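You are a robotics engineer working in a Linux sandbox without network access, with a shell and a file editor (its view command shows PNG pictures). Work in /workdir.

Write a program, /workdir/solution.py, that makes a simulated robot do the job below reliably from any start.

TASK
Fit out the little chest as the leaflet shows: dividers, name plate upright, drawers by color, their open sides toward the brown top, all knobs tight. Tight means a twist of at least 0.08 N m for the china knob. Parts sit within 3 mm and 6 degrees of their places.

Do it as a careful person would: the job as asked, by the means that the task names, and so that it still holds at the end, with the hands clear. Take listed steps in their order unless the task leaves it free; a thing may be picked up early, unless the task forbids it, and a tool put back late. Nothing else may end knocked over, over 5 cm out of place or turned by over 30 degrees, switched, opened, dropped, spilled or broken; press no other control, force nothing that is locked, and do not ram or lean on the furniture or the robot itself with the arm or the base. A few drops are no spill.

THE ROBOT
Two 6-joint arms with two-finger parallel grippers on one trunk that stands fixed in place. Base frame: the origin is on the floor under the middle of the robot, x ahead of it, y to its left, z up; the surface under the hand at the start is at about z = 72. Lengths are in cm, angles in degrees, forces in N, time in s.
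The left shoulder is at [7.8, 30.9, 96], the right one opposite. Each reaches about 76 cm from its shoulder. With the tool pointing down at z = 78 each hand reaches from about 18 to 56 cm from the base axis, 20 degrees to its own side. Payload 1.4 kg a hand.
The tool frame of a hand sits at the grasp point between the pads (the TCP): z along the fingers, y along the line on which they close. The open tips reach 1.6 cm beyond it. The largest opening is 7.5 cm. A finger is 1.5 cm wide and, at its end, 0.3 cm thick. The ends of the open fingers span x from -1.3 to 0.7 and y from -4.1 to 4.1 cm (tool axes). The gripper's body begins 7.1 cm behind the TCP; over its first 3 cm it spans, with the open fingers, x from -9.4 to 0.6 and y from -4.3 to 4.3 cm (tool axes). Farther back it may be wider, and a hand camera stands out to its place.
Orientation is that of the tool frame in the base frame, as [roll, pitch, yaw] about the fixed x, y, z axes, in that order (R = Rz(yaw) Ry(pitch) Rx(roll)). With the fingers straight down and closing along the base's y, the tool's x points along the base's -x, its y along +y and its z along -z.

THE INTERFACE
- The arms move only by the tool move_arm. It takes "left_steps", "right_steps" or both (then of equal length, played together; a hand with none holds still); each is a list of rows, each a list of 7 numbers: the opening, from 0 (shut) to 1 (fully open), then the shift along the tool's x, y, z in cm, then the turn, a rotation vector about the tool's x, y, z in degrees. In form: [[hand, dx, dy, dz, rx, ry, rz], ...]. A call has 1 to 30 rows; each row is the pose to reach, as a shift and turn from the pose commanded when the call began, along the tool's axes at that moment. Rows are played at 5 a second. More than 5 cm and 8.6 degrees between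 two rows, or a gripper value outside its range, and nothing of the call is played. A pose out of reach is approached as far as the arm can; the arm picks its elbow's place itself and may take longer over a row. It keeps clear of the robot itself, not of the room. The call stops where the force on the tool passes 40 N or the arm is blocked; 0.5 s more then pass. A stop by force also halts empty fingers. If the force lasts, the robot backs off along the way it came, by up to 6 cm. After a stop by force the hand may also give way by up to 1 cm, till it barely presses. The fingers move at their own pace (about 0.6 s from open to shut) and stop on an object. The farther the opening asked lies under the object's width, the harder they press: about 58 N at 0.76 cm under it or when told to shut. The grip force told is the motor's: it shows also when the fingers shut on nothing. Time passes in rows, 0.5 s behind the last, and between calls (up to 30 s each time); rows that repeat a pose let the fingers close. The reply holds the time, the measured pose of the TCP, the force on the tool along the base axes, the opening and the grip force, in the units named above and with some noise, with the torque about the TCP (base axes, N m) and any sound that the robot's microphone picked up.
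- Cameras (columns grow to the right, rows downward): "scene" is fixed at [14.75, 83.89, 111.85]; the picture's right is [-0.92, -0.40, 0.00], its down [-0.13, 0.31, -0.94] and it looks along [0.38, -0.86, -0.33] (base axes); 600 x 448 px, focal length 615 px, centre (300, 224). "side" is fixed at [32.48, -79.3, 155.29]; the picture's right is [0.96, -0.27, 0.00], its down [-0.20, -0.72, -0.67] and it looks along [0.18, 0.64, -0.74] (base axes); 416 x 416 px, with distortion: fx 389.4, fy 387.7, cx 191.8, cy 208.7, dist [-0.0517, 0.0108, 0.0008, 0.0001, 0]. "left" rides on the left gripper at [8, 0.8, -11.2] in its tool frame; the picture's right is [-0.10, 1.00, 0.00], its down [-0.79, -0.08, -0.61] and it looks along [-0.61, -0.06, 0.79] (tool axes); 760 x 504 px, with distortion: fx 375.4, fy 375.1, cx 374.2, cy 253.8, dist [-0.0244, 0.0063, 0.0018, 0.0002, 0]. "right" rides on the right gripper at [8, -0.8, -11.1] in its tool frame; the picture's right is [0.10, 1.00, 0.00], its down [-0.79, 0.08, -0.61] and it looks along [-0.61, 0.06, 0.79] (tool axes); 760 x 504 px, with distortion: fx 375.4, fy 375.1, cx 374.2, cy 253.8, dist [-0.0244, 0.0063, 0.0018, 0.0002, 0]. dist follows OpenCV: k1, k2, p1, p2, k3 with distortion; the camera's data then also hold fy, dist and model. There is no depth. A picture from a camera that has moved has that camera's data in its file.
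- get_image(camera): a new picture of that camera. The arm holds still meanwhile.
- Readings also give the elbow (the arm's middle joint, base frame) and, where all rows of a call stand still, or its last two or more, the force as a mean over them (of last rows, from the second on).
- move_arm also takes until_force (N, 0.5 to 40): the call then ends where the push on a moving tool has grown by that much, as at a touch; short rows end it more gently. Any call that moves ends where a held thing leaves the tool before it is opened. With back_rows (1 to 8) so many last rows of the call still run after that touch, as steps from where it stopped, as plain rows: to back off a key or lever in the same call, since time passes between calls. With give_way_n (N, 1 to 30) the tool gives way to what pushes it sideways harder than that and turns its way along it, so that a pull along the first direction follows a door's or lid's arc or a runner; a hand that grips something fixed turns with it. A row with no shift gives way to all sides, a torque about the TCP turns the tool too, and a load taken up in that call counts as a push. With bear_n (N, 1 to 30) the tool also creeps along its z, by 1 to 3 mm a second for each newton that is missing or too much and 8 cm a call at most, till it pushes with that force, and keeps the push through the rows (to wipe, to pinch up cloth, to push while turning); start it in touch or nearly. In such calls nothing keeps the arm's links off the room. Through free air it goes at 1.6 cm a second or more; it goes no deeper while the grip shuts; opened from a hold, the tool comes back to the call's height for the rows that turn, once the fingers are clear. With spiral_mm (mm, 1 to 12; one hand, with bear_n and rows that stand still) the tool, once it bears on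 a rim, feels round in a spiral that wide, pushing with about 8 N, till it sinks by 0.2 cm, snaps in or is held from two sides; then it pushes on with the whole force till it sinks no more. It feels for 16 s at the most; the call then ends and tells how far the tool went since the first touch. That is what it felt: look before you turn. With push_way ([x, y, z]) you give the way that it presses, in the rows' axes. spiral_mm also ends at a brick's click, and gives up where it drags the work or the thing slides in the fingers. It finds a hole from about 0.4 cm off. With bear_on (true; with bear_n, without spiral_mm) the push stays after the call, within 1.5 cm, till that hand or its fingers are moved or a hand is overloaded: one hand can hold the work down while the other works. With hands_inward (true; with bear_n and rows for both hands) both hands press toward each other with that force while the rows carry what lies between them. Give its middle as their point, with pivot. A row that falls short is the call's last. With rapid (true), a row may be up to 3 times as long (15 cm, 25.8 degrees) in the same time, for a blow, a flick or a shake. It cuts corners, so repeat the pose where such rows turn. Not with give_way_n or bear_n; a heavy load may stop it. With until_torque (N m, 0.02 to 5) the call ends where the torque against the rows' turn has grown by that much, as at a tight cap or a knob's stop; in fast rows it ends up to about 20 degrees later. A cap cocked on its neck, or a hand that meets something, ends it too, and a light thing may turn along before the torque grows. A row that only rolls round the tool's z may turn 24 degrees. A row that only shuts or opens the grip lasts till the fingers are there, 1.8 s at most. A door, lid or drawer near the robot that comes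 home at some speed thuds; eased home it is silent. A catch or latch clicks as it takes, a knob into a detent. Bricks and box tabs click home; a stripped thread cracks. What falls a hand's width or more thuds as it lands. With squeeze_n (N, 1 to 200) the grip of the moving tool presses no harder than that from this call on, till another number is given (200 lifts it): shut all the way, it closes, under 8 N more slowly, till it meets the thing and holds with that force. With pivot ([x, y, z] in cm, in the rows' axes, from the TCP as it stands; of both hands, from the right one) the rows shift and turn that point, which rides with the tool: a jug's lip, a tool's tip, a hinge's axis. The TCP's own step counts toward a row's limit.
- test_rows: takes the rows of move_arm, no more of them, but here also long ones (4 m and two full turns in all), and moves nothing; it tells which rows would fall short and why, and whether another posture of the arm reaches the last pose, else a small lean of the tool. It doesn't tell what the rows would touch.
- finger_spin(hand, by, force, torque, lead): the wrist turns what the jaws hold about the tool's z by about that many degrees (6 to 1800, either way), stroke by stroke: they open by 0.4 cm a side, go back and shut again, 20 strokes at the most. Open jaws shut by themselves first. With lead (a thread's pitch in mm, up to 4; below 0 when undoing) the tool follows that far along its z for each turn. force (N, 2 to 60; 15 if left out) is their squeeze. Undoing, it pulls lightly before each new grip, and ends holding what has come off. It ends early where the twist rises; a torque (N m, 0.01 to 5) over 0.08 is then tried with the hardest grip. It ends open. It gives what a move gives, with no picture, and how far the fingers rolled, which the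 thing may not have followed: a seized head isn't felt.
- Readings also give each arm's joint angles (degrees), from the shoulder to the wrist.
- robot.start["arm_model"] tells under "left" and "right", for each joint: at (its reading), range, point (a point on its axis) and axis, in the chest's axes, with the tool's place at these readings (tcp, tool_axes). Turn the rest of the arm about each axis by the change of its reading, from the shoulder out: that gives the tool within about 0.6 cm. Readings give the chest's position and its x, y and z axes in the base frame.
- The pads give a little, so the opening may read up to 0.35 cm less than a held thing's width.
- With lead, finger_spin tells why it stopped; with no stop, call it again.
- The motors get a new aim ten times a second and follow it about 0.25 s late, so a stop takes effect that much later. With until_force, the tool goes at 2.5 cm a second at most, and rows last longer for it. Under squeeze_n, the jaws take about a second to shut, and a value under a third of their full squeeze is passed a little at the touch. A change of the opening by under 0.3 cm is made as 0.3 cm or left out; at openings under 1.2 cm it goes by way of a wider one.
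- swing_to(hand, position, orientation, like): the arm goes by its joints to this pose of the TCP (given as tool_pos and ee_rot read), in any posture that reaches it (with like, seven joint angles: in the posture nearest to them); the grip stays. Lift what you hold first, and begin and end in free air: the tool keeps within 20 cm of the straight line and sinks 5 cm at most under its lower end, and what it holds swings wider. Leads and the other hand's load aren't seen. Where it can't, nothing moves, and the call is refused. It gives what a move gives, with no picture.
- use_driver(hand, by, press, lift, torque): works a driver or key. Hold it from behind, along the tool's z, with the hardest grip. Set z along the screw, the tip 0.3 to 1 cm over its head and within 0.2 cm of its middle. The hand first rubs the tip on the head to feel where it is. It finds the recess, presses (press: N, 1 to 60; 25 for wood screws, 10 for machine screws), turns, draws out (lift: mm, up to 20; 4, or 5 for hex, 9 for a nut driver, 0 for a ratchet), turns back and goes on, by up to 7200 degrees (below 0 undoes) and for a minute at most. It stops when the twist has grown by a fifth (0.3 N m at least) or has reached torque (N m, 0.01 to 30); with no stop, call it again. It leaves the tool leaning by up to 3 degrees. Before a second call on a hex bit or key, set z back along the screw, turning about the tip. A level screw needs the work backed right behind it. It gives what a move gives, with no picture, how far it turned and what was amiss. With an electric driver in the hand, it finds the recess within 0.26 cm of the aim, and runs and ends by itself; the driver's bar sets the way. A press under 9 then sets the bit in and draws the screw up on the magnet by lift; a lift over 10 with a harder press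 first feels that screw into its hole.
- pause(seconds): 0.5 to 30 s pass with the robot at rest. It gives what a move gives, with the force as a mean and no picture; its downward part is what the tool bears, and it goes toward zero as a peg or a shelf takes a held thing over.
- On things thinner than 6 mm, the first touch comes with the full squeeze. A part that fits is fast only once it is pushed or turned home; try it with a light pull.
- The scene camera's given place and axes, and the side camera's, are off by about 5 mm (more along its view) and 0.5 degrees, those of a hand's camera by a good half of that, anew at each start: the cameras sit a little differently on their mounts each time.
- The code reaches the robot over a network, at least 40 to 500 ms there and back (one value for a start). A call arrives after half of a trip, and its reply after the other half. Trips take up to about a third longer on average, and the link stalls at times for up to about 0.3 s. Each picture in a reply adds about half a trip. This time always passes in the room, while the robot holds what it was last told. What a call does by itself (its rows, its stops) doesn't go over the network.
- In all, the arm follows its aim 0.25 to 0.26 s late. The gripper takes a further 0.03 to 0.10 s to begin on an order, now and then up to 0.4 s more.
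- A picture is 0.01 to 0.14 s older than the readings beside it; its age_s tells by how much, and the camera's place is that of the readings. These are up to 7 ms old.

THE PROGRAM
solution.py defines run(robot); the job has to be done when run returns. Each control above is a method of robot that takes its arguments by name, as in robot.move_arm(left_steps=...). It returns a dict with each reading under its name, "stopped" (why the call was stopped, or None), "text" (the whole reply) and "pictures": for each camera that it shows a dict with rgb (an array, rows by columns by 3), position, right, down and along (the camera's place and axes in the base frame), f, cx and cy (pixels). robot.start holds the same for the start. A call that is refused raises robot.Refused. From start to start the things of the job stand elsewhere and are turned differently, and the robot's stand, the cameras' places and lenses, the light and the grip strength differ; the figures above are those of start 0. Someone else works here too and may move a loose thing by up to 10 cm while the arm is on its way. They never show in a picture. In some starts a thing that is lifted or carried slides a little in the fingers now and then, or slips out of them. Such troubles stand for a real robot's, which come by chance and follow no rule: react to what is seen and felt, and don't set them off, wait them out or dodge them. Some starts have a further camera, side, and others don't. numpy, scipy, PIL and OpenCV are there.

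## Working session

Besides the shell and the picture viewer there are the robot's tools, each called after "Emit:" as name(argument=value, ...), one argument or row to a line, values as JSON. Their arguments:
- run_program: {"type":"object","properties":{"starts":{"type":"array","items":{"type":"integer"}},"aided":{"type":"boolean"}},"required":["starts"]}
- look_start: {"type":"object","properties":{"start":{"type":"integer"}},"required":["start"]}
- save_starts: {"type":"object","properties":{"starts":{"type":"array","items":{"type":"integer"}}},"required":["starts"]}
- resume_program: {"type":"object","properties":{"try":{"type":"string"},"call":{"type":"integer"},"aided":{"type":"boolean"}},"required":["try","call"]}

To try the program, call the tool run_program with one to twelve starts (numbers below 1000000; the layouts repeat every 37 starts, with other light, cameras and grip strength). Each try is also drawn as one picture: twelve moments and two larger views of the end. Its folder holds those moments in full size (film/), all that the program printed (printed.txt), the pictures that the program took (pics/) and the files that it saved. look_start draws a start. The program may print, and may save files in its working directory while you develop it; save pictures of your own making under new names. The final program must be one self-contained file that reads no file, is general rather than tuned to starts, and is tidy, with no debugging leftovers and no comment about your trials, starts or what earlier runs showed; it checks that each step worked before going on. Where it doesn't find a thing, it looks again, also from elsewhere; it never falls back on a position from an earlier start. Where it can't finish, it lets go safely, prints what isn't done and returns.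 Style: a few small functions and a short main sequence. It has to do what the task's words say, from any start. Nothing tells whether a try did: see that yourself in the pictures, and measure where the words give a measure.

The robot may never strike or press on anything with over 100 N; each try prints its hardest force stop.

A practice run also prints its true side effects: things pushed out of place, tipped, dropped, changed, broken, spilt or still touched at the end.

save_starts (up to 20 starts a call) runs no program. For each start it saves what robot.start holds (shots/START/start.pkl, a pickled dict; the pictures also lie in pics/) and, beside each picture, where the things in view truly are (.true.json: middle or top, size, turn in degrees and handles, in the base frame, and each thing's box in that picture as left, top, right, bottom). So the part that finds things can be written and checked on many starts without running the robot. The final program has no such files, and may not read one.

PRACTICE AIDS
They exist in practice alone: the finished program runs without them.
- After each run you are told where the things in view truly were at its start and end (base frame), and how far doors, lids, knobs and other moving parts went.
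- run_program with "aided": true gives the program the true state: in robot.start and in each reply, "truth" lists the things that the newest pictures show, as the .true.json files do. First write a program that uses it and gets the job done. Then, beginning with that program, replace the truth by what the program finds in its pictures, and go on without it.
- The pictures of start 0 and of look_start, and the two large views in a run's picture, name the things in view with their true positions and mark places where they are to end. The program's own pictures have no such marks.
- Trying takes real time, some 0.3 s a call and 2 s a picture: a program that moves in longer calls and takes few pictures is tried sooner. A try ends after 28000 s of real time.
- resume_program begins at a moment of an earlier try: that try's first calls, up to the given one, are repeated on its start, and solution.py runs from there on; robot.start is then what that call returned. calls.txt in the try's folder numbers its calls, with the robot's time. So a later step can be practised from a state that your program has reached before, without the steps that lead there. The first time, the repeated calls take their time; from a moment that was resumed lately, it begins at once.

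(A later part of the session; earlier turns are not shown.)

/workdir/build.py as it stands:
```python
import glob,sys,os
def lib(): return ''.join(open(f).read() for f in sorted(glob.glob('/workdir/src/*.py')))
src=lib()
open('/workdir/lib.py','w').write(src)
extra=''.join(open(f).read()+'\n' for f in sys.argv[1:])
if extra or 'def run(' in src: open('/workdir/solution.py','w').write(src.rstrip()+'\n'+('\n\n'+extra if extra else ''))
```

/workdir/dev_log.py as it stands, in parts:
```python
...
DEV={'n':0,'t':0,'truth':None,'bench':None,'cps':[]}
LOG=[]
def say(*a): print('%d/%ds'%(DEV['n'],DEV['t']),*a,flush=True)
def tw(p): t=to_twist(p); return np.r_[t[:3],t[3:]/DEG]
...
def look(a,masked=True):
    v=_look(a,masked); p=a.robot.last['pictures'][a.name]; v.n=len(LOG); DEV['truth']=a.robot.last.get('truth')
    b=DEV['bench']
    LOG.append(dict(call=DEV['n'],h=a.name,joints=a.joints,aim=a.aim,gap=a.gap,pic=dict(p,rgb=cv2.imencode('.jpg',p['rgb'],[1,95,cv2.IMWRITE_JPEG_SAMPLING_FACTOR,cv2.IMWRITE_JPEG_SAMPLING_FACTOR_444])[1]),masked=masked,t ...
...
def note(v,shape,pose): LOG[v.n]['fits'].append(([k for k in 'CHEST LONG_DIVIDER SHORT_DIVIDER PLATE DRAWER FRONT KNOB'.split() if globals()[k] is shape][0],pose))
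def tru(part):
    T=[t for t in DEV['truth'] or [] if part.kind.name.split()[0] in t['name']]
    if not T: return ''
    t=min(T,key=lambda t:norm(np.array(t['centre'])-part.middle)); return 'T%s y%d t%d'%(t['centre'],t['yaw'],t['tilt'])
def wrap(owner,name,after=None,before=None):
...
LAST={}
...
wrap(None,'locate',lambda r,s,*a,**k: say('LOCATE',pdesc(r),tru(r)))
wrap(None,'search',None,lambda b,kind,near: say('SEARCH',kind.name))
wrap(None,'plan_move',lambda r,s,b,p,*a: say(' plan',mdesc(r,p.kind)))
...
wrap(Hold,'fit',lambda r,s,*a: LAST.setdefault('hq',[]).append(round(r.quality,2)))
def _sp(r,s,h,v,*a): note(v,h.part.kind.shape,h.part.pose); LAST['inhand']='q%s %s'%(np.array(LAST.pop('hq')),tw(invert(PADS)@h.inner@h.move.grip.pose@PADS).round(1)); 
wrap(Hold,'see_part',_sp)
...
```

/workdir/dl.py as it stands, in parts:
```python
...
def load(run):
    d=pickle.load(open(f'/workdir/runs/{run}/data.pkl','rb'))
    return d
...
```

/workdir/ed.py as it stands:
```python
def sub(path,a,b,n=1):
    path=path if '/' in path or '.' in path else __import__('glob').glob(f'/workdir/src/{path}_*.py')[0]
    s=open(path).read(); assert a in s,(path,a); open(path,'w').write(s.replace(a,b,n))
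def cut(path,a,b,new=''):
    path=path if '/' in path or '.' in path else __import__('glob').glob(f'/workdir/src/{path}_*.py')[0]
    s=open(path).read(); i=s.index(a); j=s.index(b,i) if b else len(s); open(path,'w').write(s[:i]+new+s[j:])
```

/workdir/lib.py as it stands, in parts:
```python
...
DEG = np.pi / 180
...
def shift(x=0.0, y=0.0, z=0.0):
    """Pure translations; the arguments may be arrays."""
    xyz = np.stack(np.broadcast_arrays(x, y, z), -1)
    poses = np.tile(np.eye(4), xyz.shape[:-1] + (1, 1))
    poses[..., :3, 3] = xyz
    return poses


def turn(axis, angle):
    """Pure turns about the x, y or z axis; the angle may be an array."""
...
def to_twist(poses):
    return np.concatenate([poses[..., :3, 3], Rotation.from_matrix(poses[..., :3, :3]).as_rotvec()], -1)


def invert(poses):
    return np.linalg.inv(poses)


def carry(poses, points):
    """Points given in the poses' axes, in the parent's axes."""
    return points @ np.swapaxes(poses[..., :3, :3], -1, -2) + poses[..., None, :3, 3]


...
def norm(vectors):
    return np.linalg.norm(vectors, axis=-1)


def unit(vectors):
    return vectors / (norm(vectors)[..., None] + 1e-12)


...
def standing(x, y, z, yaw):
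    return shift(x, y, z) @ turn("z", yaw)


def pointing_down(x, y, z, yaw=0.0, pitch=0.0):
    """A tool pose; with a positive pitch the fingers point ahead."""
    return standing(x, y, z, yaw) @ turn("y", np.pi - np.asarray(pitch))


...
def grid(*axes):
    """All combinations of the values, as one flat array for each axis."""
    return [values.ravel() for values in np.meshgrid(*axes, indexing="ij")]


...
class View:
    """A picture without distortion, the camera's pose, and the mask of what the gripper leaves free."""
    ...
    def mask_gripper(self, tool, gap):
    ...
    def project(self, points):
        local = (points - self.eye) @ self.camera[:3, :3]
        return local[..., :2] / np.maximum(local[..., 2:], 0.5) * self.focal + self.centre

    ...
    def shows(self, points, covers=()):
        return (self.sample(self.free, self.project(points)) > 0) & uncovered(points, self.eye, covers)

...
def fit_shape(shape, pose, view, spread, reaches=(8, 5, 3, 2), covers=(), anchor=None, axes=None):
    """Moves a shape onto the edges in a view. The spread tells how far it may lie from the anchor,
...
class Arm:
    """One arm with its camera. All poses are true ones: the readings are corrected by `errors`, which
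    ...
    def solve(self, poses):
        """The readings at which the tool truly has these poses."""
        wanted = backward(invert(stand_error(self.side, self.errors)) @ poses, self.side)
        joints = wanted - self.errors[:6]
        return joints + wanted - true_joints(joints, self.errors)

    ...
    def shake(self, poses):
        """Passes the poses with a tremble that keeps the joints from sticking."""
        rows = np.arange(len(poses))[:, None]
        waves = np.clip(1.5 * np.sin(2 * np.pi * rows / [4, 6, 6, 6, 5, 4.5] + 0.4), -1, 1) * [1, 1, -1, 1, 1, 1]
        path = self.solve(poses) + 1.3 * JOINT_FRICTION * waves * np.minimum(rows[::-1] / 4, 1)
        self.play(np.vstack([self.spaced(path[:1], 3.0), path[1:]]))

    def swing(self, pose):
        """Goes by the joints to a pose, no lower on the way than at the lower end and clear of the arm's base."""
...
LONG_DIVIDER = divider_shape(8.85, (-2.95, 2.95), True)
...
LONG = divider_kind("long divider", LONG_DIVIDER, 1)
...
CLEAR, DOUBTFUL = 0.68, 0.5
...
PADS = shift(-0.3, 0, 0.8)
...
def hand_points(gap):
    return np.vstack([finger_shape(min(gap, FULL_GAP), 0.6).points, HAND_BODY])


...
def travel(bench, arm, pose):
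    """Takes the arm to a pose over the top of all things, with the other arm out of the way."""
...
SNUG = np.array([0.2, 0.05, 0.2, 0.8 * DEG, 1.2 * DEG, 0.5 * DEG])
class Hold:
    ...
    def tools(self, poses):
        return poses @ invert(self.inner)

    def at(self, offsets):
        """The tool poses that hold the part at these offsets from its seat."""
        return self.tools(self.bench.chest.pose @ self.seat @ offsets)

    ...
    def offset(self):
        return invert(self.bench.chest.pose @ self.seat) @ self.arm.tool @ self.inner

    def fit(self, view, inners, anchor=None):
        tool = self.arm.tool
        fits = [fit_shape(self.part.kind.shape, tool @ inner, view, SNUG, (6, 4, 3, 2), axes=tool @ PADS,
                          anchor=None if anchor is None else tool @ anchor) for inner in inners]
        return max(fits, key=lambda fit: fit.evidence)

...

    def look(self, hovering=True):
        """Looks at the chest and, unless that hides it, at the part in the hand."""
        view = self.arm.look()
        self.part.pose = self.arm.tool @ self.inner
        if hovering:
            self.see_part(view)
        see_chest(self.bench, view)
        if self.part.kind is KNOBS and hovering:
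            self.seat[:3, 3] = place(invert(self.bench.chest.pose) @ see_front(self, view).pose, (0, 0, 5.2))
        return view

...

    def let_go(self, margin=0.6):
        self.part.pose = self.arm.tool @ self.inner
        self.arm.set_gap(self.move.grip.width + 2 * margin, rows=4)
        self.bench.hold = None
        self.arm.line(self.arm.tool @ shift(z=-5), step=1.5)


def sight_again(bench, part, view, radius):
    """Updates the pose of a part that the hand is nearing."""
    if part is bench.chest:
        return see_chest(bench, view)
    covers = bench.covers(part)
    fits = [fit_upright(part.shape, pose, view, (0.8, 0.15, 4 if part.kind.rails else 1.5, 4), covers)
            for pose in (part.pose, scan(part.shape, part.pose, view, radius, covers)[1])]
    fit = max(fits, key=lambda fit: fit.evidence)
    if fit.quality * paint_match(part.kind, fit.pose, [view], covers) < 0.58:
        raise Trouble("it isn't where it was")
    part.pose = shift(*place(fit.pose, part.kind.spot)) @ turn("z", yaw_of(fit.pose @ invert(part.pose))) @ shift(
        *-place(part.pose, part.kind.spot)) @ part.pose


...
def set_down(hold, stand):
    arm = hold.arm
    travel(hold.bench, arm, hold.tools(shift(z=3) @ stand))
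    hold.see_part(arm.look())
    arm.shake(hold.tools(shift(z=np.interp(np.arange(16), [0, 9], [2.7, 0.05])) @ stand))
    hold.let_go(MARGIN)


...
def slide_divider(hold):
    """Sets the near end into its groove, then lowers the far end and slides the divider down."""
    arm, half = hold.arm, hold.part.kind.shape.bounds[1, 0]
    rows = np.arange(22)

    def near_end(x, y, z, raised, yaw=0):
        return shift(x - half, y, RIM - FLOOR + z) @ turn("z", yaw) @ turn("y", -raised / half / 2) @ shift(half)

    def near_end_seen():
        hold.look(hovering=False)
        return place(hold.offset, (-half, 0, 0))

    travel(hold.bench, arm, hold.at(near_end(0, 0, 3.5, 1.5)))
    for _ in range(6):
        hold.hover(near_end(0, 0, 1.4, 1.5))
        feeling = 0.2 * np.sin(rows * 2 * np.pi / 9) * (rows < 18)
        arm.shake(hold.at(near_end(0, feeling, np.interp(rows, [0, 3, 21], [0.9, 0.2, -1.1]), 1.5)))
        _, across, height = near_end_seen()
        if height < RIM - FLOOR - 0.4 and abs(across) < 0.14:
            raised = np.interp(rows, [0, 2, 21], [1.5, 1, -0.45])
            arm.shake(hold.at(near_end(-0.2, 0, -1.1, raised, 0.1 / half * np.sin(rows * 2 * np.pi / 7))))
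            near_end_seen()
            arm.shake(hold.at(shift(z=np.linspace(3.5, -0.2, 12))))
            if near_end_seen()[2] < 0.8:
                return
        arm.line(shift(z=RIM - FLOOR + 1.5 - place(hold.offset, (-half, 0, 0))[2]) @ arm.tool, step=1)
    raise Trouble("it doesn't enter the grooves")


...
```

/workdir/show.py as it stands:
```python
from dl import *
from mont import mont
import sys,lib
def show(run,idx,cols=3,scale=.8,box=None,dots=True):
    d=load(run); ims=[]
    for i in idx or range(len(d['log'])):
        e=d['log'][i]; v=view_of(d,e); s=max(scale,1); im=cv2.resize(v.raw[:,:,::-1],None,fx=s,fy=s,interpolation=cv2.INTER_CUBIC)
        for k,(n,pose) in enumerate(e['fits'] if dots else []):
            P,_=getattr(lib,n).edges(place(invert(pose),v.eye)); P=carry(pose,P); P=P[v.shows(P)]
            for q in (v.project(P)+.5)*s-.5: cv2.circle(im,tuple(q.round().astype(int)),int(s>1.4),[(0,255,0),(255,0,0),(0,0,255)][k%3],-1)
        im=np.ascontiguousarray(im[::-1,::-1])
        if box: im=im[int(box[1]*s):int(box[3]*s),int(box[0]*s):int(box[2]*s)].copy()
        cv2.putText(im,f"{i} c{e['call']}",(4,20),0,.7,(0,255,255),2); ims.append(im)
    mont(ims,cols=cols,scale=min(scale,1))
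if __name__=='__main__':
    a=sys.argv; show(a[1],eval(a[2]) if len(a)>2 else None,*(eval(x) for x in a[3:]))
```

```bash
cd /workdir && head -c 6000 runs/030_start5/printed.txt
```

```text
70/112s CP 0 drag
70/112s stock 17
70/112s DRAG [42.87  4.27] -7 right w1.2 slant0 lean0 roll-34 room25 -> stand [38.9  2.3] l0 yaw 8
74/148s   sight #32 [-0.07  0.15 -0.09] paint 0.99
76/150s   sight #33 [-0.03  0.05 -0.04] paint 0.99
78/156s   grasped [ 0.01 -0.05 -0.21  0.28  0.08 -0.02] gap 1.17
86/170s DRAG [39.03  2.07] 7 None
86/170s CP 1 long divider
94/191s  close q0.88 vote inf pics [35, 36]
94/191s LOCATE long divider [ 52.9 -21.7  75.1] l0 y90 T[52.7, -21.5, 75.1] y-90 t0
94/191s  plan right w0.5 slant0 lean0 roll-85 room23 -> SEAT [39.   2.1] l0
long divider: it isn't where it was
105/207s CP 2 long divider
112/217s  close q0.88 vote inf pics [38, 39]
112/217s LOCATE long divider [ 52.9 -21.6  75.1] l0 y90 T[52.7, -21.5, 75.1] y-90 t0
112/217s  plan right w0.5 slant0 lean0 roll-85 room22 -> SEAT [39.   2.1] l0
117/225s   sight #40 [-0.53 -0.03  0.24] paint 1.00
119/226s   sight #41 [ 0.22 -0.01 -0.07] paint 1.00
121/233s   grasped [-0.04 -0.11 -0.14  0.03  0.02 -0.24] gap 0.41
124/235s   held #42 q[0.54 0.6 ] [ 0.  -0.   0.1 -0.  -0.1  0.1] gap 0.41
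128/242s    #43 off [ 0.08  0.07  7.47  0.94 -4.76  0.13] cq0.82 [-0.   0.2  0.2] q[0.84] [ 0.  -0.   0.1 -0.1  0.1  0.1] T[38.8, 2.1, 82.2] y-173 t5
130/247s    #44 off [-0.1   0.06  6.61 -0.33 -4.41  0.18] cq0.81 [ 0.1 -0.1 -0.1] q[0.79] [ 0.  -0.   0.2 -0.   0.1  0.1] T[38.6, 2.1, 81.4] y-173 t4
132/253s    #45 off [-0.18 -0.19  5.23  0.07 -4.6   0.06] cq0.80 [-0.1  0.1  0.1]  T[38.6, 1.8, 80.0] y-173 t5
135/256s    #46 off [-0.29 -0.28  6.1  -0.3  -4.06  0.07] cq0.81 [ 0.  0. -0.] q[0.78 0.81] [ 0.  -0.   0.1 -0.   0.1  0.1] T[38.5, 1.8, 80.8] y-173 t4
137/262s    #47 off [-0.47 -0.06  5.56 -0.43  0.09  0.16] cq0.81 [-0.  -0.   0.1] q[0.73 0.81] [ 0.   0.   0.5  0.1  4.6 -0.4] T[38.5, 1.9, 81.2] y-173 t4
139/268s    #48 off [-0.1   0.06  4.58  0.04 -4.64  0.2 ] cq0.80 [ 0.1 -0.1 -0.2]  T[38.6, 2.0, 80.2] y-173 t9
141/274s    #49 off [-0.01  0.01  3.7  -0.07  0.55 -0.05] cq0.81 [ 0.  -0.1 -0.2]  T[38.9, 2.0, 79.3] y-173 t4
143/277s    #50 off [ 0.42  0.32  1.49  0.63 -0.92  0.08] cq0.80 [-0.  0. -0.]  T[39.3, 2.3, 77.7] y-174 t11
146/281s    #51 off [  0.65  -0.2    7.88   0.38 -14.23  -0.43] cq0.82 [-0.1  0.1  0.3] q[0.61 0.86] [-0.  -0.   0.2 -0.1 -5.3  0. ] T[39.0, 1.9, 82.6] y-173 t14
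148/287s    #52 off [-0.17  0.11  6.8  -0.08 -4.59  0.26] cq0.81 [ 0.1 -0.1 -0.2] q[0.74 0.74] [-0.   0.   0.2  0.1 -5.3  0.2] T[38.5, 2.2, 81.6] y-173 t5
150/293s    #53 off [ 0.07  0.01  4.78  0.27 -5.03 -0.2 ] cq0.81 [-0.   0.   0.1]  T[38.7, 2.1, 79.6] y-173 t5
152/299s    #54 off [ 0.03  0.04  3.77 -0.42  0.65  0.02] cq0.80 [-0.1 -0.1 -0.1]  T[38.9, 2.1, 78.6] y-173 t1
154/303s    #55 off [ 0.09  0.04  0.58  0.19 -0.08 -0.05] cq0.78 [0.1 0.1 0. ]  T[39.0, 2.1, 75.4] y-173 t0
154/303s   let go tz 0.05 [-1.4, -0.9, 1.7]
157/306s   HEIGHT #56 long divider 0.09 T[38.9, 2.1, 74.8] y-173 t0
157/306s CP 3 short divider
165/318s  close q0.93 vote inf pics [57, 58]
165/318s LOCATE short divider [ 43.2 -25.3  75.1] l0 y0 T[43.0, -25.0, 75.1] y0 t0
165/318s  plan right w0.5 slant0 lean0 roll4 room38 -> SEAT [36.   1.7] l0
170/324s   sight #59 [-0.02  0.15  0.12] paint 0.99
172/325s   sight #60 [-0.04  0.01  0.14] paint 1.00
174/331s   grasped [ 0.15  0.    0.06 -0.11  0.08 -0.03] gap 0.41
177/334s   held #61 q[0.76 0.82] [-0.2  0.   0.2  0.  -0.4  0.2] gap 0.41
181/341s    #62 off [ -0.5   -0.28   9.18   0.34 -32.42  -0.7 ] cq0.89 [-0.1  0.2  0.4] q[0.57 0.7 ] [  0.8  -0.1  -0.2  -1.5 -24.4   0.3] T[36.3, 1.0, 82.3] y97 t9
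184/348s    #63 off [ 0.12 -0.14  6.29  0.51 -8.04  0.05] cq0.91 [-0.3 -0.3 -0.1] q[0.77 0.78] [  0.8  -0.1  -0.2  -1.6 -24.3   0.5] T[36.1, 1.8, 79.5] y98 t16
186/355s    #64 off [-0.2   0.08  4.81 -0.14 -8.29 -0.02] cq0.91 [ 0.1  0.1 -0. ]  T[35.9, 1.5, 78.0] y97 t16
188/358s    #65 off [-0.22 -0.12  4.4   0.86 -3.11 -0.5 ] cq0.91 [-0.3 -0.1 -0. ]  T[36.1, 1.6, 77.6] y97 t21
short divider: the arm fell short
197/372s CP 4 short divider
202/380s  close q0.00 vote inf pics [66, 67]
210/397s  close q0.77 vote inf pics [68, 69]
210/397s LOCATE short divider [ 43.3 -30.7  75.1] l0 y0 T[43.0, -30.3, 75.1] y0 t0
210/397s  plan right w0.5 slant0 lean0 roll-2 room38 -> SEAT [41.3  2.3] l0
215/403s   sight #70 [-0.06  0.15  0.13] paint 0.99
217/404s   sight #71 [0.01 0.03 0.03] paint 0.99
219/410s   grasped [ 0.06 -0.   -0.17 -0.05  0.08  0.08] gap 0.41
222/413s   held #72 q[0.83] [-0.1  0.   0.3  0.3 -0.2  0.1] gap 0.41
226/419s    #73 off [ 0.61 -2.55  7.96 -0.39 -7.88  1.43] cq0.88 [-2.3 -0.7 -2.1] q[0.81] [-0.  -0.   0.2  0.2 -0.1  0.1] T[41.9, 1.6, 82.7] y96 t8
228/425s    #74 off [ 0.    0.39  6.65  0.18 -8.1   0.13] cq0.89 [ 0.3  0.  -0.1] q[0.8] [-0.  -0.   0.2  0.2 -0.2  0.1] T[39.0, 0.8, 81.4] y95 t8
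230/431s    #75 off [ 0.15 -0.04  4.56 -0.33 -8.6   0.17] cq0.83 [ 0.  -0.1 -0.2]  T[39.4, 0.9, 79.3] y95 t9
232/437s    #76 off [-0.02 -0.04  3.61  0.62  1.16 -0.31] cq0.82 [-0.2 -0.1  0.1]  T[39.4, 1.1, 78.3] y95 t1
234/440s    #77 off [ 0.06 -0.04  0.3  -0.56 -0.21  0.19] cq0.79 [ 0.2 -0.1 -0.3]  T[39.4, 1.1, 75.0] y95 t0
234/440s   let go tz 0.02 [1.2, -0.7, 1.1]
237/444s   HEIGHT #78 short divider 0.05 T[39.3, 1.1, 74.8] y95 t0
237/444s CP 5 short divider
237/444s SEARCH short divider
short divider: it isn't in sight
346/657s CP 6 short divider
346/657s SEARCH short divider
short divider: it isn't in sight
457/860s CP 7 short divider
457/860s SEARCH short divider
529/997s  close q0.38 vote inf pics [151, 152]
529/997s SEARCH short divider
552/1035s  close q0.36 vote inf pics [157, 158]
560/1049s  close q0.31 vote inf pics [159, 160]
566/1059s  close q0.20 vote inf pics [161, 162]
573/1071s  close q0.48 vote inf pics [163, 164]
short divider: it can't be made out
577/1078s CP 8 short divider
584/1087s  close q0.34 vote inf pics [165, 166]
584/1087s SEARCH short divider
608/1127s  close q0.26 vote inf pics [171, 172]
608/1127s SEARCH short divider
661/1223s  close q0.55 vote inf pics [185, 186]
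661/1223s SEARCH short divider
sho
```

View /workdir/runs/030_start5/film.png

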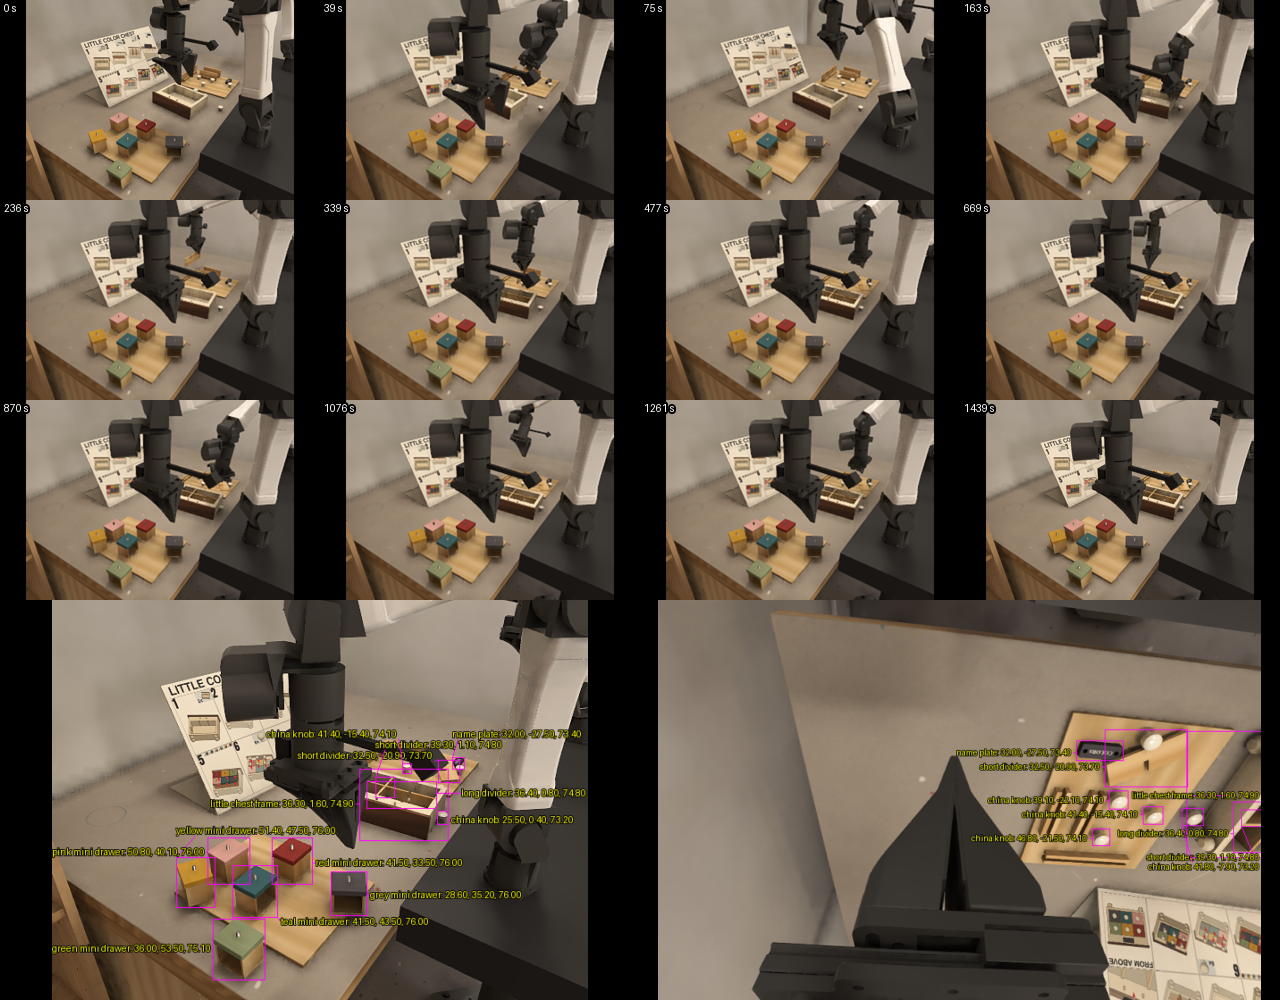

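```bash
cd /workdir && cat dl.py mont.py && python show.py 030_start5 "[42,43,47,61,62,63]" 3 1.5 "(230,0,530,420)"
```

```text
from lib import *
import pickle
np.set_printoptions(precision=2,suppress=True,linewidth=200)
def load(run):
    d=pickle.load(open(f'/workdir/runs/{run}/data.pkl','rb'))
    return d
def view_of(d,e,errors=None,mask=True):
    er,mount,rm=d['arms'][e['h']]
    if errors is not None: er=errors
    pic=dict(e['pic']); pic['rgb']=cv2.imdecode(pic['rgb'],1)
    tool=true_pose(e['joints'],1 if e['h']=='left' else -1,er)
    v=View(pic,tool@mount); v.tool=tool; v.raw=cv2.undistort(pic['rgb'],np.array([[v.focal[0],0,v.centre[0]],[0,v.focal[1],v.centre[1]],[0,0,1]]),np.array(pic['dist'],float))
    if mask: v.mask_gripper(tool,e['gap'])
    return v
def crop(v,pt,r=60,s=5,shapes=(),gamma=1):
    c=v.project(np.array(pt,float)).round().astype(int)
    src=getattr(v,'raw',None)
    if src is None: src=v.rgb.clip(0,255).astype(np.uint8)
    im=cv2.copyMakeBorder(src[:,:,::-1],300,300,300,300,0)
    c=np.clip(c,[-200,-200],[960,700])
    im=im[c[1]+300-r:c[1]+300+r,c[0]+300-r:c[0]+300+r]
    im=cv2.resize(im,None,fx=s,fy=s,interpolation=cv2.INTER_CUBIC)
    if gamma!=1: im=(255*(im/255.)**gamma).astype(np.uint8)
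    for k,(sh,pose) in enumerate(shapes):
        P,_=sh.edges(carry(invert(pose),v.eye[None])[0])
        for p in (v.project(carry(pose,P))-c+r+.5)*s-.5: cv2.circle(im,tuple((p*4).round().astype(int)),4,[(0,255,0),(255,0,0),(0,0,255)][k%3],-1,cv2.LINE_AA,2)
    return np.ascontiguousarray(im[::-1,::-1])
STARTS=[37,38,41,43,49,51,57,63,65,66,69,72]
def dataset(s,run='029'):
    d=load(f'{run}_start{s}')
    V=[view_of(d,e) for e in d['log'] if e['masked']]
    H=[e['h'] for e in d['log'] if e['masked']]
    for h in ('left','right'):
        own=[v for v,k in zip(V,H) if k==h]; w=table_color(own)
        for v in own: v.white=w
    return d,V
import sys,cv2,numpy as np
def mont(files,out='v/m.png',cols=3,scale=0.85,rot=False,crop=None):
    ims=[]
    for f in files:
        im=cv2.imread(f) if isinstance(f,str) else f
        if crop: im=im[crop[1]:crop[3],crop[0]:crop[2]]
        if rot: im=im[::-1,::-1]
        im=cv2.resize(im,None,fx=scale,fy=scale,interpolation=cv2.INTER_CUBIC if scale>1 else cv2.INTER_AREA)
        if isinstance(f,str): cv2.putText(im,f.split('/')[-1][:-4],(4,16),0,0.55,(0,255,255),1,cv2.LINE_AA)
        ims.append(im)
    h=max(i.shape[0] for i in ims); w=max(i.shape[1] for i in ims)
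    cols=min(cols,len(ims)); rows=-(-len(ims)//cols)
    M=np.zeros((rows*h,cols*w,3),np.uint8)
    for k,i in enumerate(ims): M[k//cols*h:k//cols*h+i.shape[0],k%cols*w:k%cols*w+i.shape[1]]=i
    cv2.imwrite('/workdir/'+out,M)
if __name__=='__main__':
    mont(sys.argv[3:],cols=int(sys.argv[1]),scale=float(sys.argv[2]))
```

View /workdir/v/m.png

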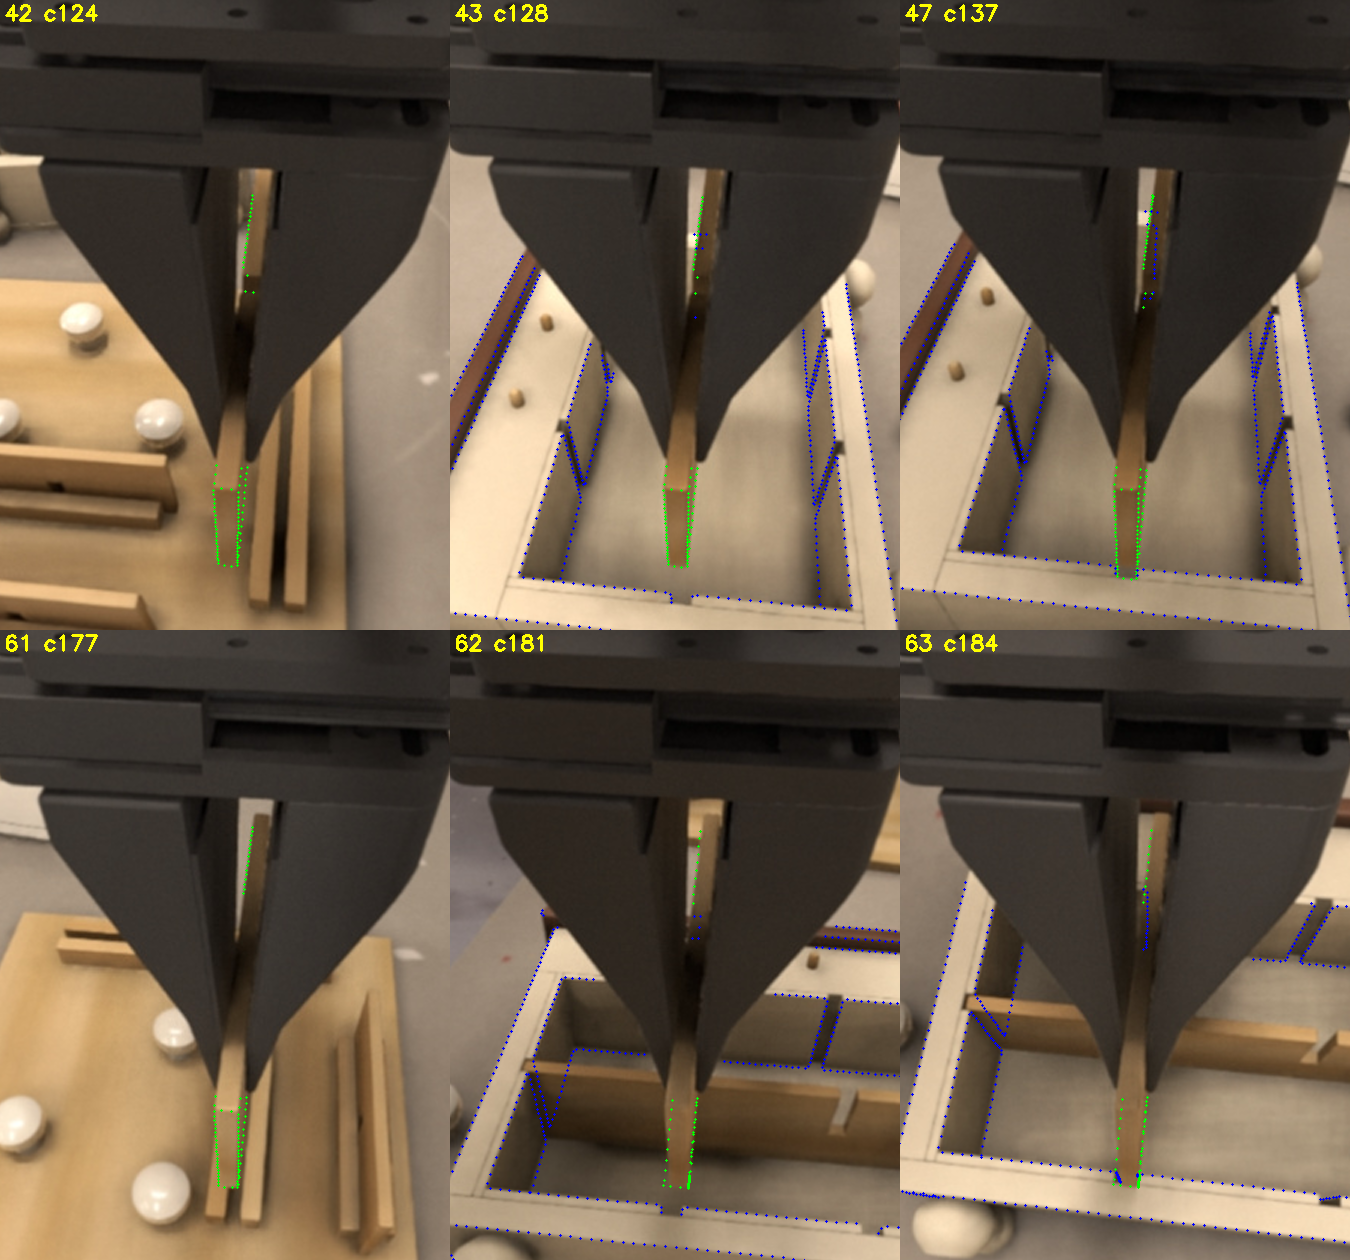

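```bash
cd /workdir && python show.py 030_start5 "[37,40,41,59,65,66]" 3 1.0 "(130,0,630,500)"; python - <<'E'
import pickle,glob,numpy as np
for f in sorted(glob.glob('/workdir/shots/*/start.pkl'))[:40]:
    d=pickle.load(open(f,'rb')); p=d['pictures']['scene']; print(f.split('/')[-2],np.round(p['position']),np.round(p['along'],2),p['f'],p['rgb'].shape,'side' in d['pictures'])
E
```

```text
0 [ 15.  84. 112.] [ 0.38 -0.86 -0.33] 615.4 (448, 600, 3) True
1 [  2.   2. 149.] [ 0.51  0.13 -0.85] 285.8 (448, 600, 3) True
10 [ -0.  82. 112.] [ 0.55 -0.77 -0.34] 603.7 (448, 600, 3) True
11 [  6.  90. 121.] [ 0.4  -0.8  -0.44] 589.6 (448, 600, 3) True
12 [  2.   2. 149.] [ 0.47  0.14 -0.87] 246.8 (448, 600, 3) True
13 [ 21.  91. 107.] [ 0.3  -0.92 -0.27] 615.4 (448, 600, 3) True
14 [ -8.  90. 115.] [ 0.6  -0.71 -0.37] 615.4 (448, 600, 3) True
15 [ 20.  87. 118.] [ 0.29 -0.86 -0.42] 519.8 (448, 600, 3) True
16 [ 15.  81. 117.] [ 0.41 -0.83 -0.38] 555.1 (448, 600, 3) True
17 [ -2.  80. 127.] [ 0.5  -0.7  -0.51] 511.7 (448, 600, 3) True
18 [ 12.  91. 116.] [ 0.46 -0.81 -0.36] 591.5 (448, 600, 3) True
19 [  2.  83. 124.] [ 0.52 -0.7  -0.5 ] 510.3 (448, 600, 3) True
2 [ 20.  89. 117.] [ 0.32 -0.86 -0.39] 551.3 (448, 600, 3) True
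20 [-12. 108. 137.] [ 0.52 -0.76 -0.4 ] 615.4 (448, 600, 3) True
21 [ 53.  90. 123.] [-0.04 -0.91 -0.42] 615.4 (448, 600, 3) True
22 [ 15.  96. 120.] [ 0.37 -0.82 -0.43] 551.2 (448, 600, 3) True
23 [ 47.  99. 130.] [ 0.04 -0.85 -0.52] 500.7 (448, 600, 3) True
24 [  6. 125. 131.] [ 0.32 -0.86 -0.39] 615.4 (448, 600, 3) True
25 [ -4. 112. 135.] [ 0.45 -0.8  -0.4 ] 615.4 (448, 600, 3) True
26 [  1.  88. 113.] [ 0.42 -0.82 -0.39] 615.4 (448, 600, 3) True
27 [ 16.  99. 115.] [ 0.31 -0.87 -0.39] 583.5 (448, 600, 3) True
28 [ 47.  91. 122.] [-0.07 -0.89 -0.44] 561.1 (448, 600, 3) True
29 [  2.  78. 127.] [ 0.44 -0.71 -0.55] 596.6 (448, 600, 3) True
3 [ -4.  78. 120.] [ 0.62 -0.68 -0.39] 590.1 (448, 600, 3) True
30 [  2.   1. 148.] [ 0.44  0.05 -0.89] 239.9 (448, 600, 3) True
31 [ 20.  85. 107.] [ 0.19 -0.94 -0.28] 615.4 (448, 600, 3) True
32 [ -0.  71. 125.] [ 0.53 -0.65 -0.54] 570.4 (448, 600, 3) True
33 [  0.  76. 120.] [ 0.55 -0.72 -0.42] 575.5 (448, 600, 3) True
34 [ 29.  91. 121.] [ 0.17 -0.88 -0.44] 608.5 (448, 600, 3) True
35 [ -6.  91. 107.] [ 0.64 -0.73 -0.24] 558.8 (448, 600, 3) True
36 [ 50. 103. 110.] [-0.17 -0.94 -0.3 ] 553.7 (448, 600, 3) True
4 [  5. 101. 124.] [ 0.35 -0.82 -0.45] 615.4 (448, 600, 3) True
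5 [  0.  85. 128.] [ 0.48 -0.71 -0.52] 512.2 (448, 600, 3) True
6 [ -4.  68. 114.] [ 0.7  -0.65 -0.31] 575.9 (448, 600, 3) True
7 [ -6.  89. 125.] [ 0.51 -0.75 -0.43] 577.3 (448, 600, 3) True
8 [ 32.  91. 111.] [ 0.27 -0.92 -0.29] 615.4 (448, 600, 3) True
9 [ -8. 112. 122.] [ 0.49 -0.82 -0.29] 615.4 (448, 600, 3) True
```

View /workdir/v/m.png

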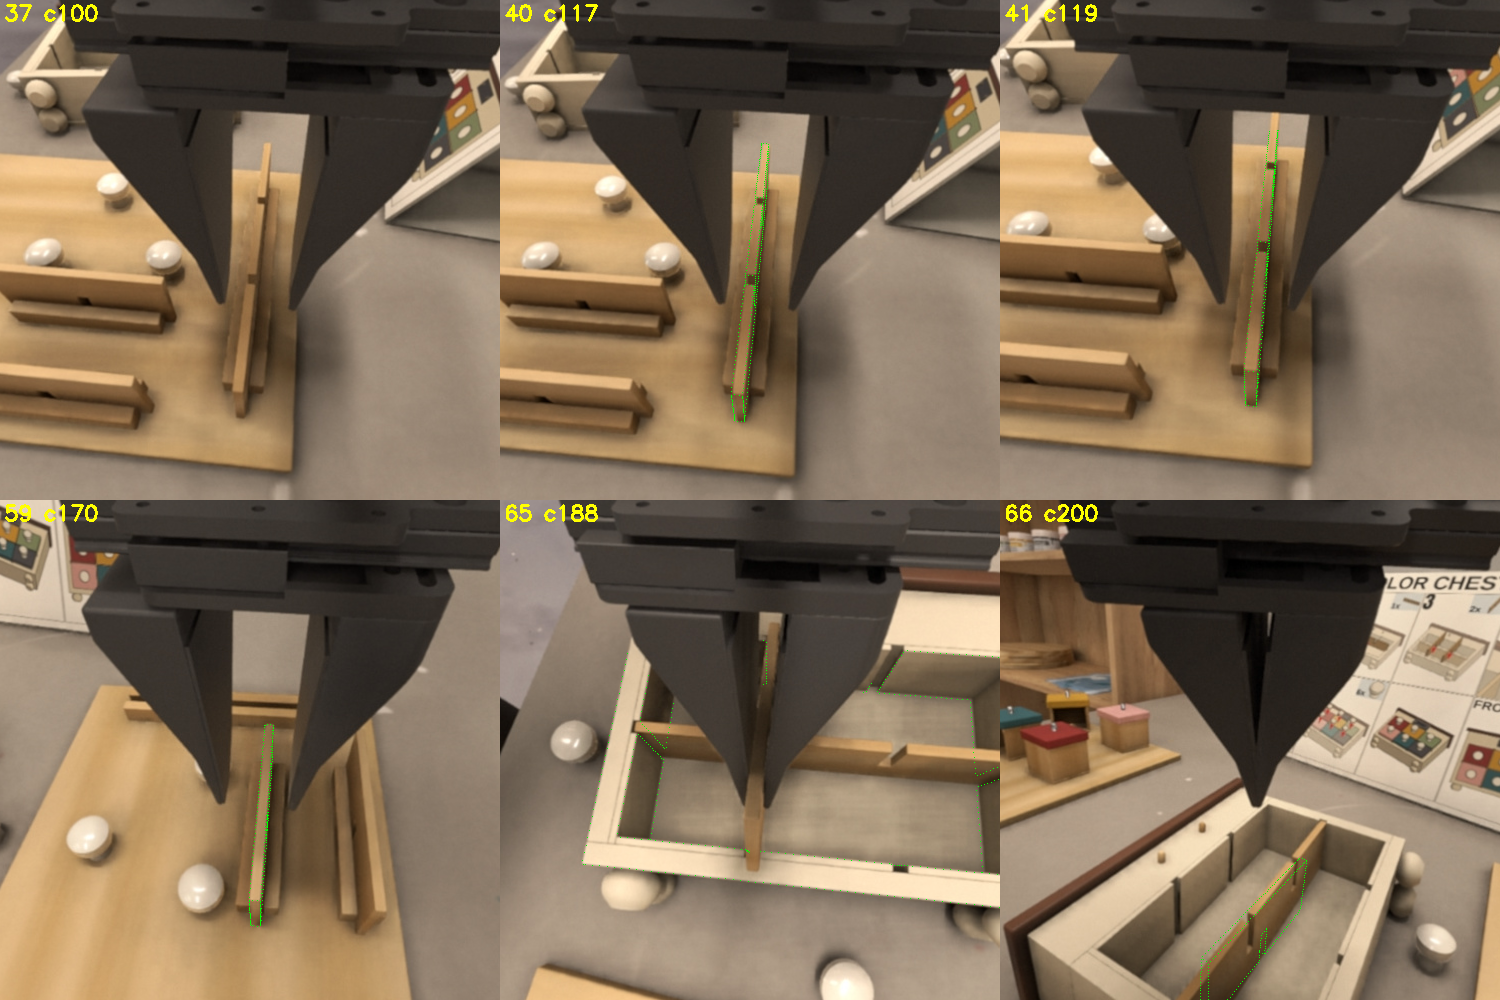

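```bash
cd /workdir && cat > t1.py <<'E'
from dl import *
from p1 import bench_of
d=load('030_start5')
def mk(h):
    a=Arm.__new__(Arm); a.name=h; a.side=1 if h=='left' else -1; a.errors,a.mount,a.read_mount=d['arms'][h]; return a
L,R=mk('left'),mk('right')
e=[e for e in d['log'] if e['h']=='left'][3]
for (x,y,z,yaw,p) in [(34,20,94,-70,30),(36,20,93,-80,35),(32,20,94,-65,35),(32,21,92,-65,35)]:
    tool=pointing_down(x,y,z,yaw*DEG,p*DEG)
    pic=dict(e['pic']); pic['rgb']=cv2.imdecode(pic['rgb'],1)
    v=View(pic,tool@L.mount); v.mask_gripper(tool,0)
    part=standing(42,-4,83.5,0); P=carry(part,LONG_DIVIDER.points)
    ht=part@LONG.grips[0].pose
    print((L.solve(tool)/DEG).round(), v.eye, v.shows(P).mean(), v.project(carry(part,LONG_DIVIDER.corners))[[0,1,4,5]].round().tolist(), unit(v.eye-part[:3,3]), norm(v.eye-part[:3,3]))
    print('  gap',norm(carry(tool,hand_points(0))[:,None]-carry(ht,hand_points(0))).min(), norm(carry(tool,hand_points(0))[:,None]-P).min(), (R.solve(ht)/DEG).round())
E
sed -i 's/^from p1.*//' t1.py; python t1.py
```

```text
[-12.  -5. 106.  60.  26.  52.] [30.55 31.58 99.5 ] 0.42592592592592593 [[300.0, 244.0], [298.0, 284.0], [456.0, 254.0], [461.0, 291.0]] [-0.28  0.88  0.39] 40.66036854284389
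  gap 13.78876427461305 23.12408234211148 [37. 42. 58. 84.  0. 34.]
[ -8.   1. 103.  62.  34.  66.] [34.54 32.43 97.43] 0.6404320987654321 [[320.0, 233.0], [320.0, 274.0], [484.0, 231.0], [490.0, 270.0]] [-0.19  0.92  0.35] 39.71169190872683
  gap 14.55965948079392 22.81439596800722 [37. 42. 58. 84.  0. 34.]
[-11. -14. 115.  54.  28.  46.] [27.37 31.63 98.43] 0.4984567901234568 [[296.0, 223.0], [296.0, 264.0], [447.0, 236.0], [451.0, 271.0]] [-0.35  0.86  0.36] 41.30936681577027
  gap 15.180128720811913 23.13719209774062 [37. 42. 58. 84.  0. 34.]
[ -9. -13. 119.  51.  29.  49.] [27.37 32.63 96.43] 0.4012345679012346 [[295.0, 244.0], [294.0, 286.0], [444.0, 254.0], [448.0, 290.0]] [-0.35  0.88  0.31] 41.50906551426108
  gap 15.423049927174057 23.75022686162213 [37. 42. 58. 84.  0. 34.]
```

```bash
cd /workdir && sed -i 's/for (x,y,z,yaw,p) in .*/for (x,y,z,yaw,p) in [(36,16,96,-80,40),(36,15,95,-75,42),(35,16,95,-75,42),(35,15,96,-70,40)]:/' t1.py && python t1.py
```

```text
[-13.  -1. 100.  61.  37.  58.] [34.48 28.77 99.33] 0.9058641975308642 [[315.0, 168.0], [316.0, 212.0], [495.0, 166.0], [501.0, 208.0]] [-0.2   0.88  0.43] 37.15562816765989
  gap 12.132530757100936 19.791704801085157 [37. 42. 58. 84.  0. 34.]
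[-15.  -3. 106.  51.  36.  50.] [33.35 27.69 97.88] 0.9228395061728395 [[294.0, 163.0], [295.0, 211.0], [478.0, 167.0], [484.0, 210.0]] [-0.24  0.88  0.4 ] 35.857121431478554
  gap 11.274140318417205 18.51971681962889 [37. 42. 58. 84.  0. 34.]
[-14.  -5. 108.  52.  37.  52.] [32.35 28.69 97.88] 0.8919753086419753 [[305.0, 168.0], [307.0, 214.0], [483.0, 171.0], [488.0, 213.0]] [-0.26  0.88  0.39] 36.99208886237164
  gap 12.284703770625574 19.459450744655285 [37. 42. 58. 84.  0. 34.]
[-17.  -7. 106.  51.  31.  43.] [31.29 27.31 99.33] 0.9583333333333334 [[287.0, 160.0], [288.0, 206.0], [465.0, 172.0], [470.0, 213.0]] [-0.29  0.85  0.43] 36.67942327310207
  gap 11.186578759492399 18.926989559967854 [37. 42. 58. 84.  0. 34.]
```

```bash
cd /workdir && python - <<'E'
from ed import *
cut('80','    def fit(self, view, inners','    def look(self, hovering','''    def fit(self, view, inners, anchor=None, spread=SNUG):
        tool = self.arm.tool
        fits = [fit_shape(self.part.kind.shape, tool @ inner, view, spread, (6, 4, 3, 2), axes=tool @ PADS,
                          anchor=None if anchor is None else tool @ anchor) for inner in inners]
        return max(fits, key=lambda fit: fit.evidence)

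    def fit_slid(self, view):
        """The best fit among all ways in which the part may have slid between the pads."""
        x, z, pitch = grid(np.arange(-3, 4) * 0.3, [-0.3, 0.1, 0.5, 0.9], np.arange(-24, 25, 6) * DEG)
        slides = PADS @ shift(x, 0, z) @ turn("y", pitch) @ invert(PADS)
        lean = to_twist(invert(self.move.grip.pose) @ invert(self.grasped))[3]
        lined_up = PADS @ turn("x", lean * np.array([0.5, 1])) @ invert(PADS)
        return self.fit(view, np.vstack([slides, lined_up]) @ self.grasped)

    def see_part(self, view):
        """Updates the part's pose in the hand. If it doesn't fit well where it was, it may have slid."""
        spread = SNUG * [1, 1, 1, 1, 0.2 if self.part.kind.rails else 1, 1]
        fit = self.fit(view, [self.inner, *shift([-0.4, -0.2, 0.2, 0.4]) @ self.grasped], self.grasped, spread)
        if fit.quality < 0.78 and not self.part.kind.rails:
            slid = self.fit_slid(view)
            if slid.quality > max(fit.quality + 0.1, 0.72):
                fit, self.grasped = slid, invert(self.arm.tool) @ slid.pose
        if fit.quality > 0.6:
            self.inner = invert(self.arm.tool) @ fit.pose
        self.part.pose = self.arm.tool @ self.inner

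    def see_from_side(self):
        """The hand's own camera sees a divider edge-on, so the other hand's tells how it is tilted."""
        other = next(arm for arm in self.bench.arms if arm is not self.arm)
        travel(self.bench, self.arm, pointing_down(36, 4 * self.arm.side, 89, 0, 10 * DEG))
        other.opening = 0.0
        other.swing(pointing_down(35, 15 * other.side, 97, -70 * other.side * DEG, 40 * DEG))
        fit = self.fit_slid(other.look())
        inner = invert(self.arm.tool) @ fit.pose
        change = to_twist(invert(self.grasped) @ inner)
        if fit.quality > DOUBTFUL and (abs(change[4]) > 1.2 * DEG or norm(change[:3]) > 0.6):
            self.inner = self.grasped = inner

''')
sub('80','''    arm = hold.arm
    travel(hold.bench, arm, hold.tools(shift(z=3) @ stand))''','''    arm = hold.arm
    if hold.part.kind.rails:
        hold.see_from_side()
    travel(hold.bench, arm, hold.tools(shift(z=3) @ stand))''')
sub('80','''[view], covers) < 0.58:''','''[view], covers) < (0.42 if part.kind.rails else 0.55):''')
sub('80','''    def let_go(self''','''    def sink(self, *heights):
        """Lowers the part to these heights over its seat, one by one. Tells whether it followed."""
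        for height in heights:
            self.arm.shake(self.at(shift(z=np.linspace(self.offset[2, 3], height, 9))))
            if self.offset[2, 3] > height + 0.9:
                return False
        return True

    def let_go(self''')
sub('85','''    travel(hold.bench, arm, hold.at(near_end(0, 0, 3.5, 1.5)))
    for _ in range(6):
        hold.hover''','''    for attempt in range(8):
        if attempt % 2 == 0:
            hold.see_from_side()
            travel(hold.bench, arm, hold.at(near_end(0, 0, 3.5, 1.5)))
        hold.hover''')
sub('85','''            arm.shake(hold.at(shift(z=np.linspace(3.5, -0.2, 12))))
            if near_end_seen()[2] < 0.8:
                return''','''            if hold.sink(2.4, 1.2, -0.2):
                return''')
sub('dev_log.py',"def _sp(r,s,h,v,*a)","wrap(Hold,'see_from_side',lambda r,s,h: say('  SIDE #%d'%(len(LOG)-1),LAST.pop('hq'),tw(invert(s)@LAST['slid'])),lambda h: h.grasped)\nwrap(Hold,'fit_slid',lambda r,s,h,v: (LAST.__setitem__('slid',invert(h.arm.tool)@r.pose),note(v,h.part.kind.shape,r.pose)))\nwrap(Hold,'sink',lambda r,s,h,*a: say('   sink',r,tw(h.offset),tru(h.part)))\ndef _rc(b):\n    DEV['troubles']=DEV.get('troubles',0)+1\n    if DEV['troubles']>globals().get('MAXT',7) or DEV['t']>4500: raise SystemError('too many troubles')\nwrap(None,'recover',None,_rc)\ndef _sp(r,s,h,v,*a)")
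sub('dev_log.py',"lambda b,kind,near: say('SEARCH',kind.name))","lambda b,kind,near: (say('SEARCH',kind.name),_rc(b)))")
E
python build.py dev_log.py && python -c "import solution"
```

```text
(no output)
```

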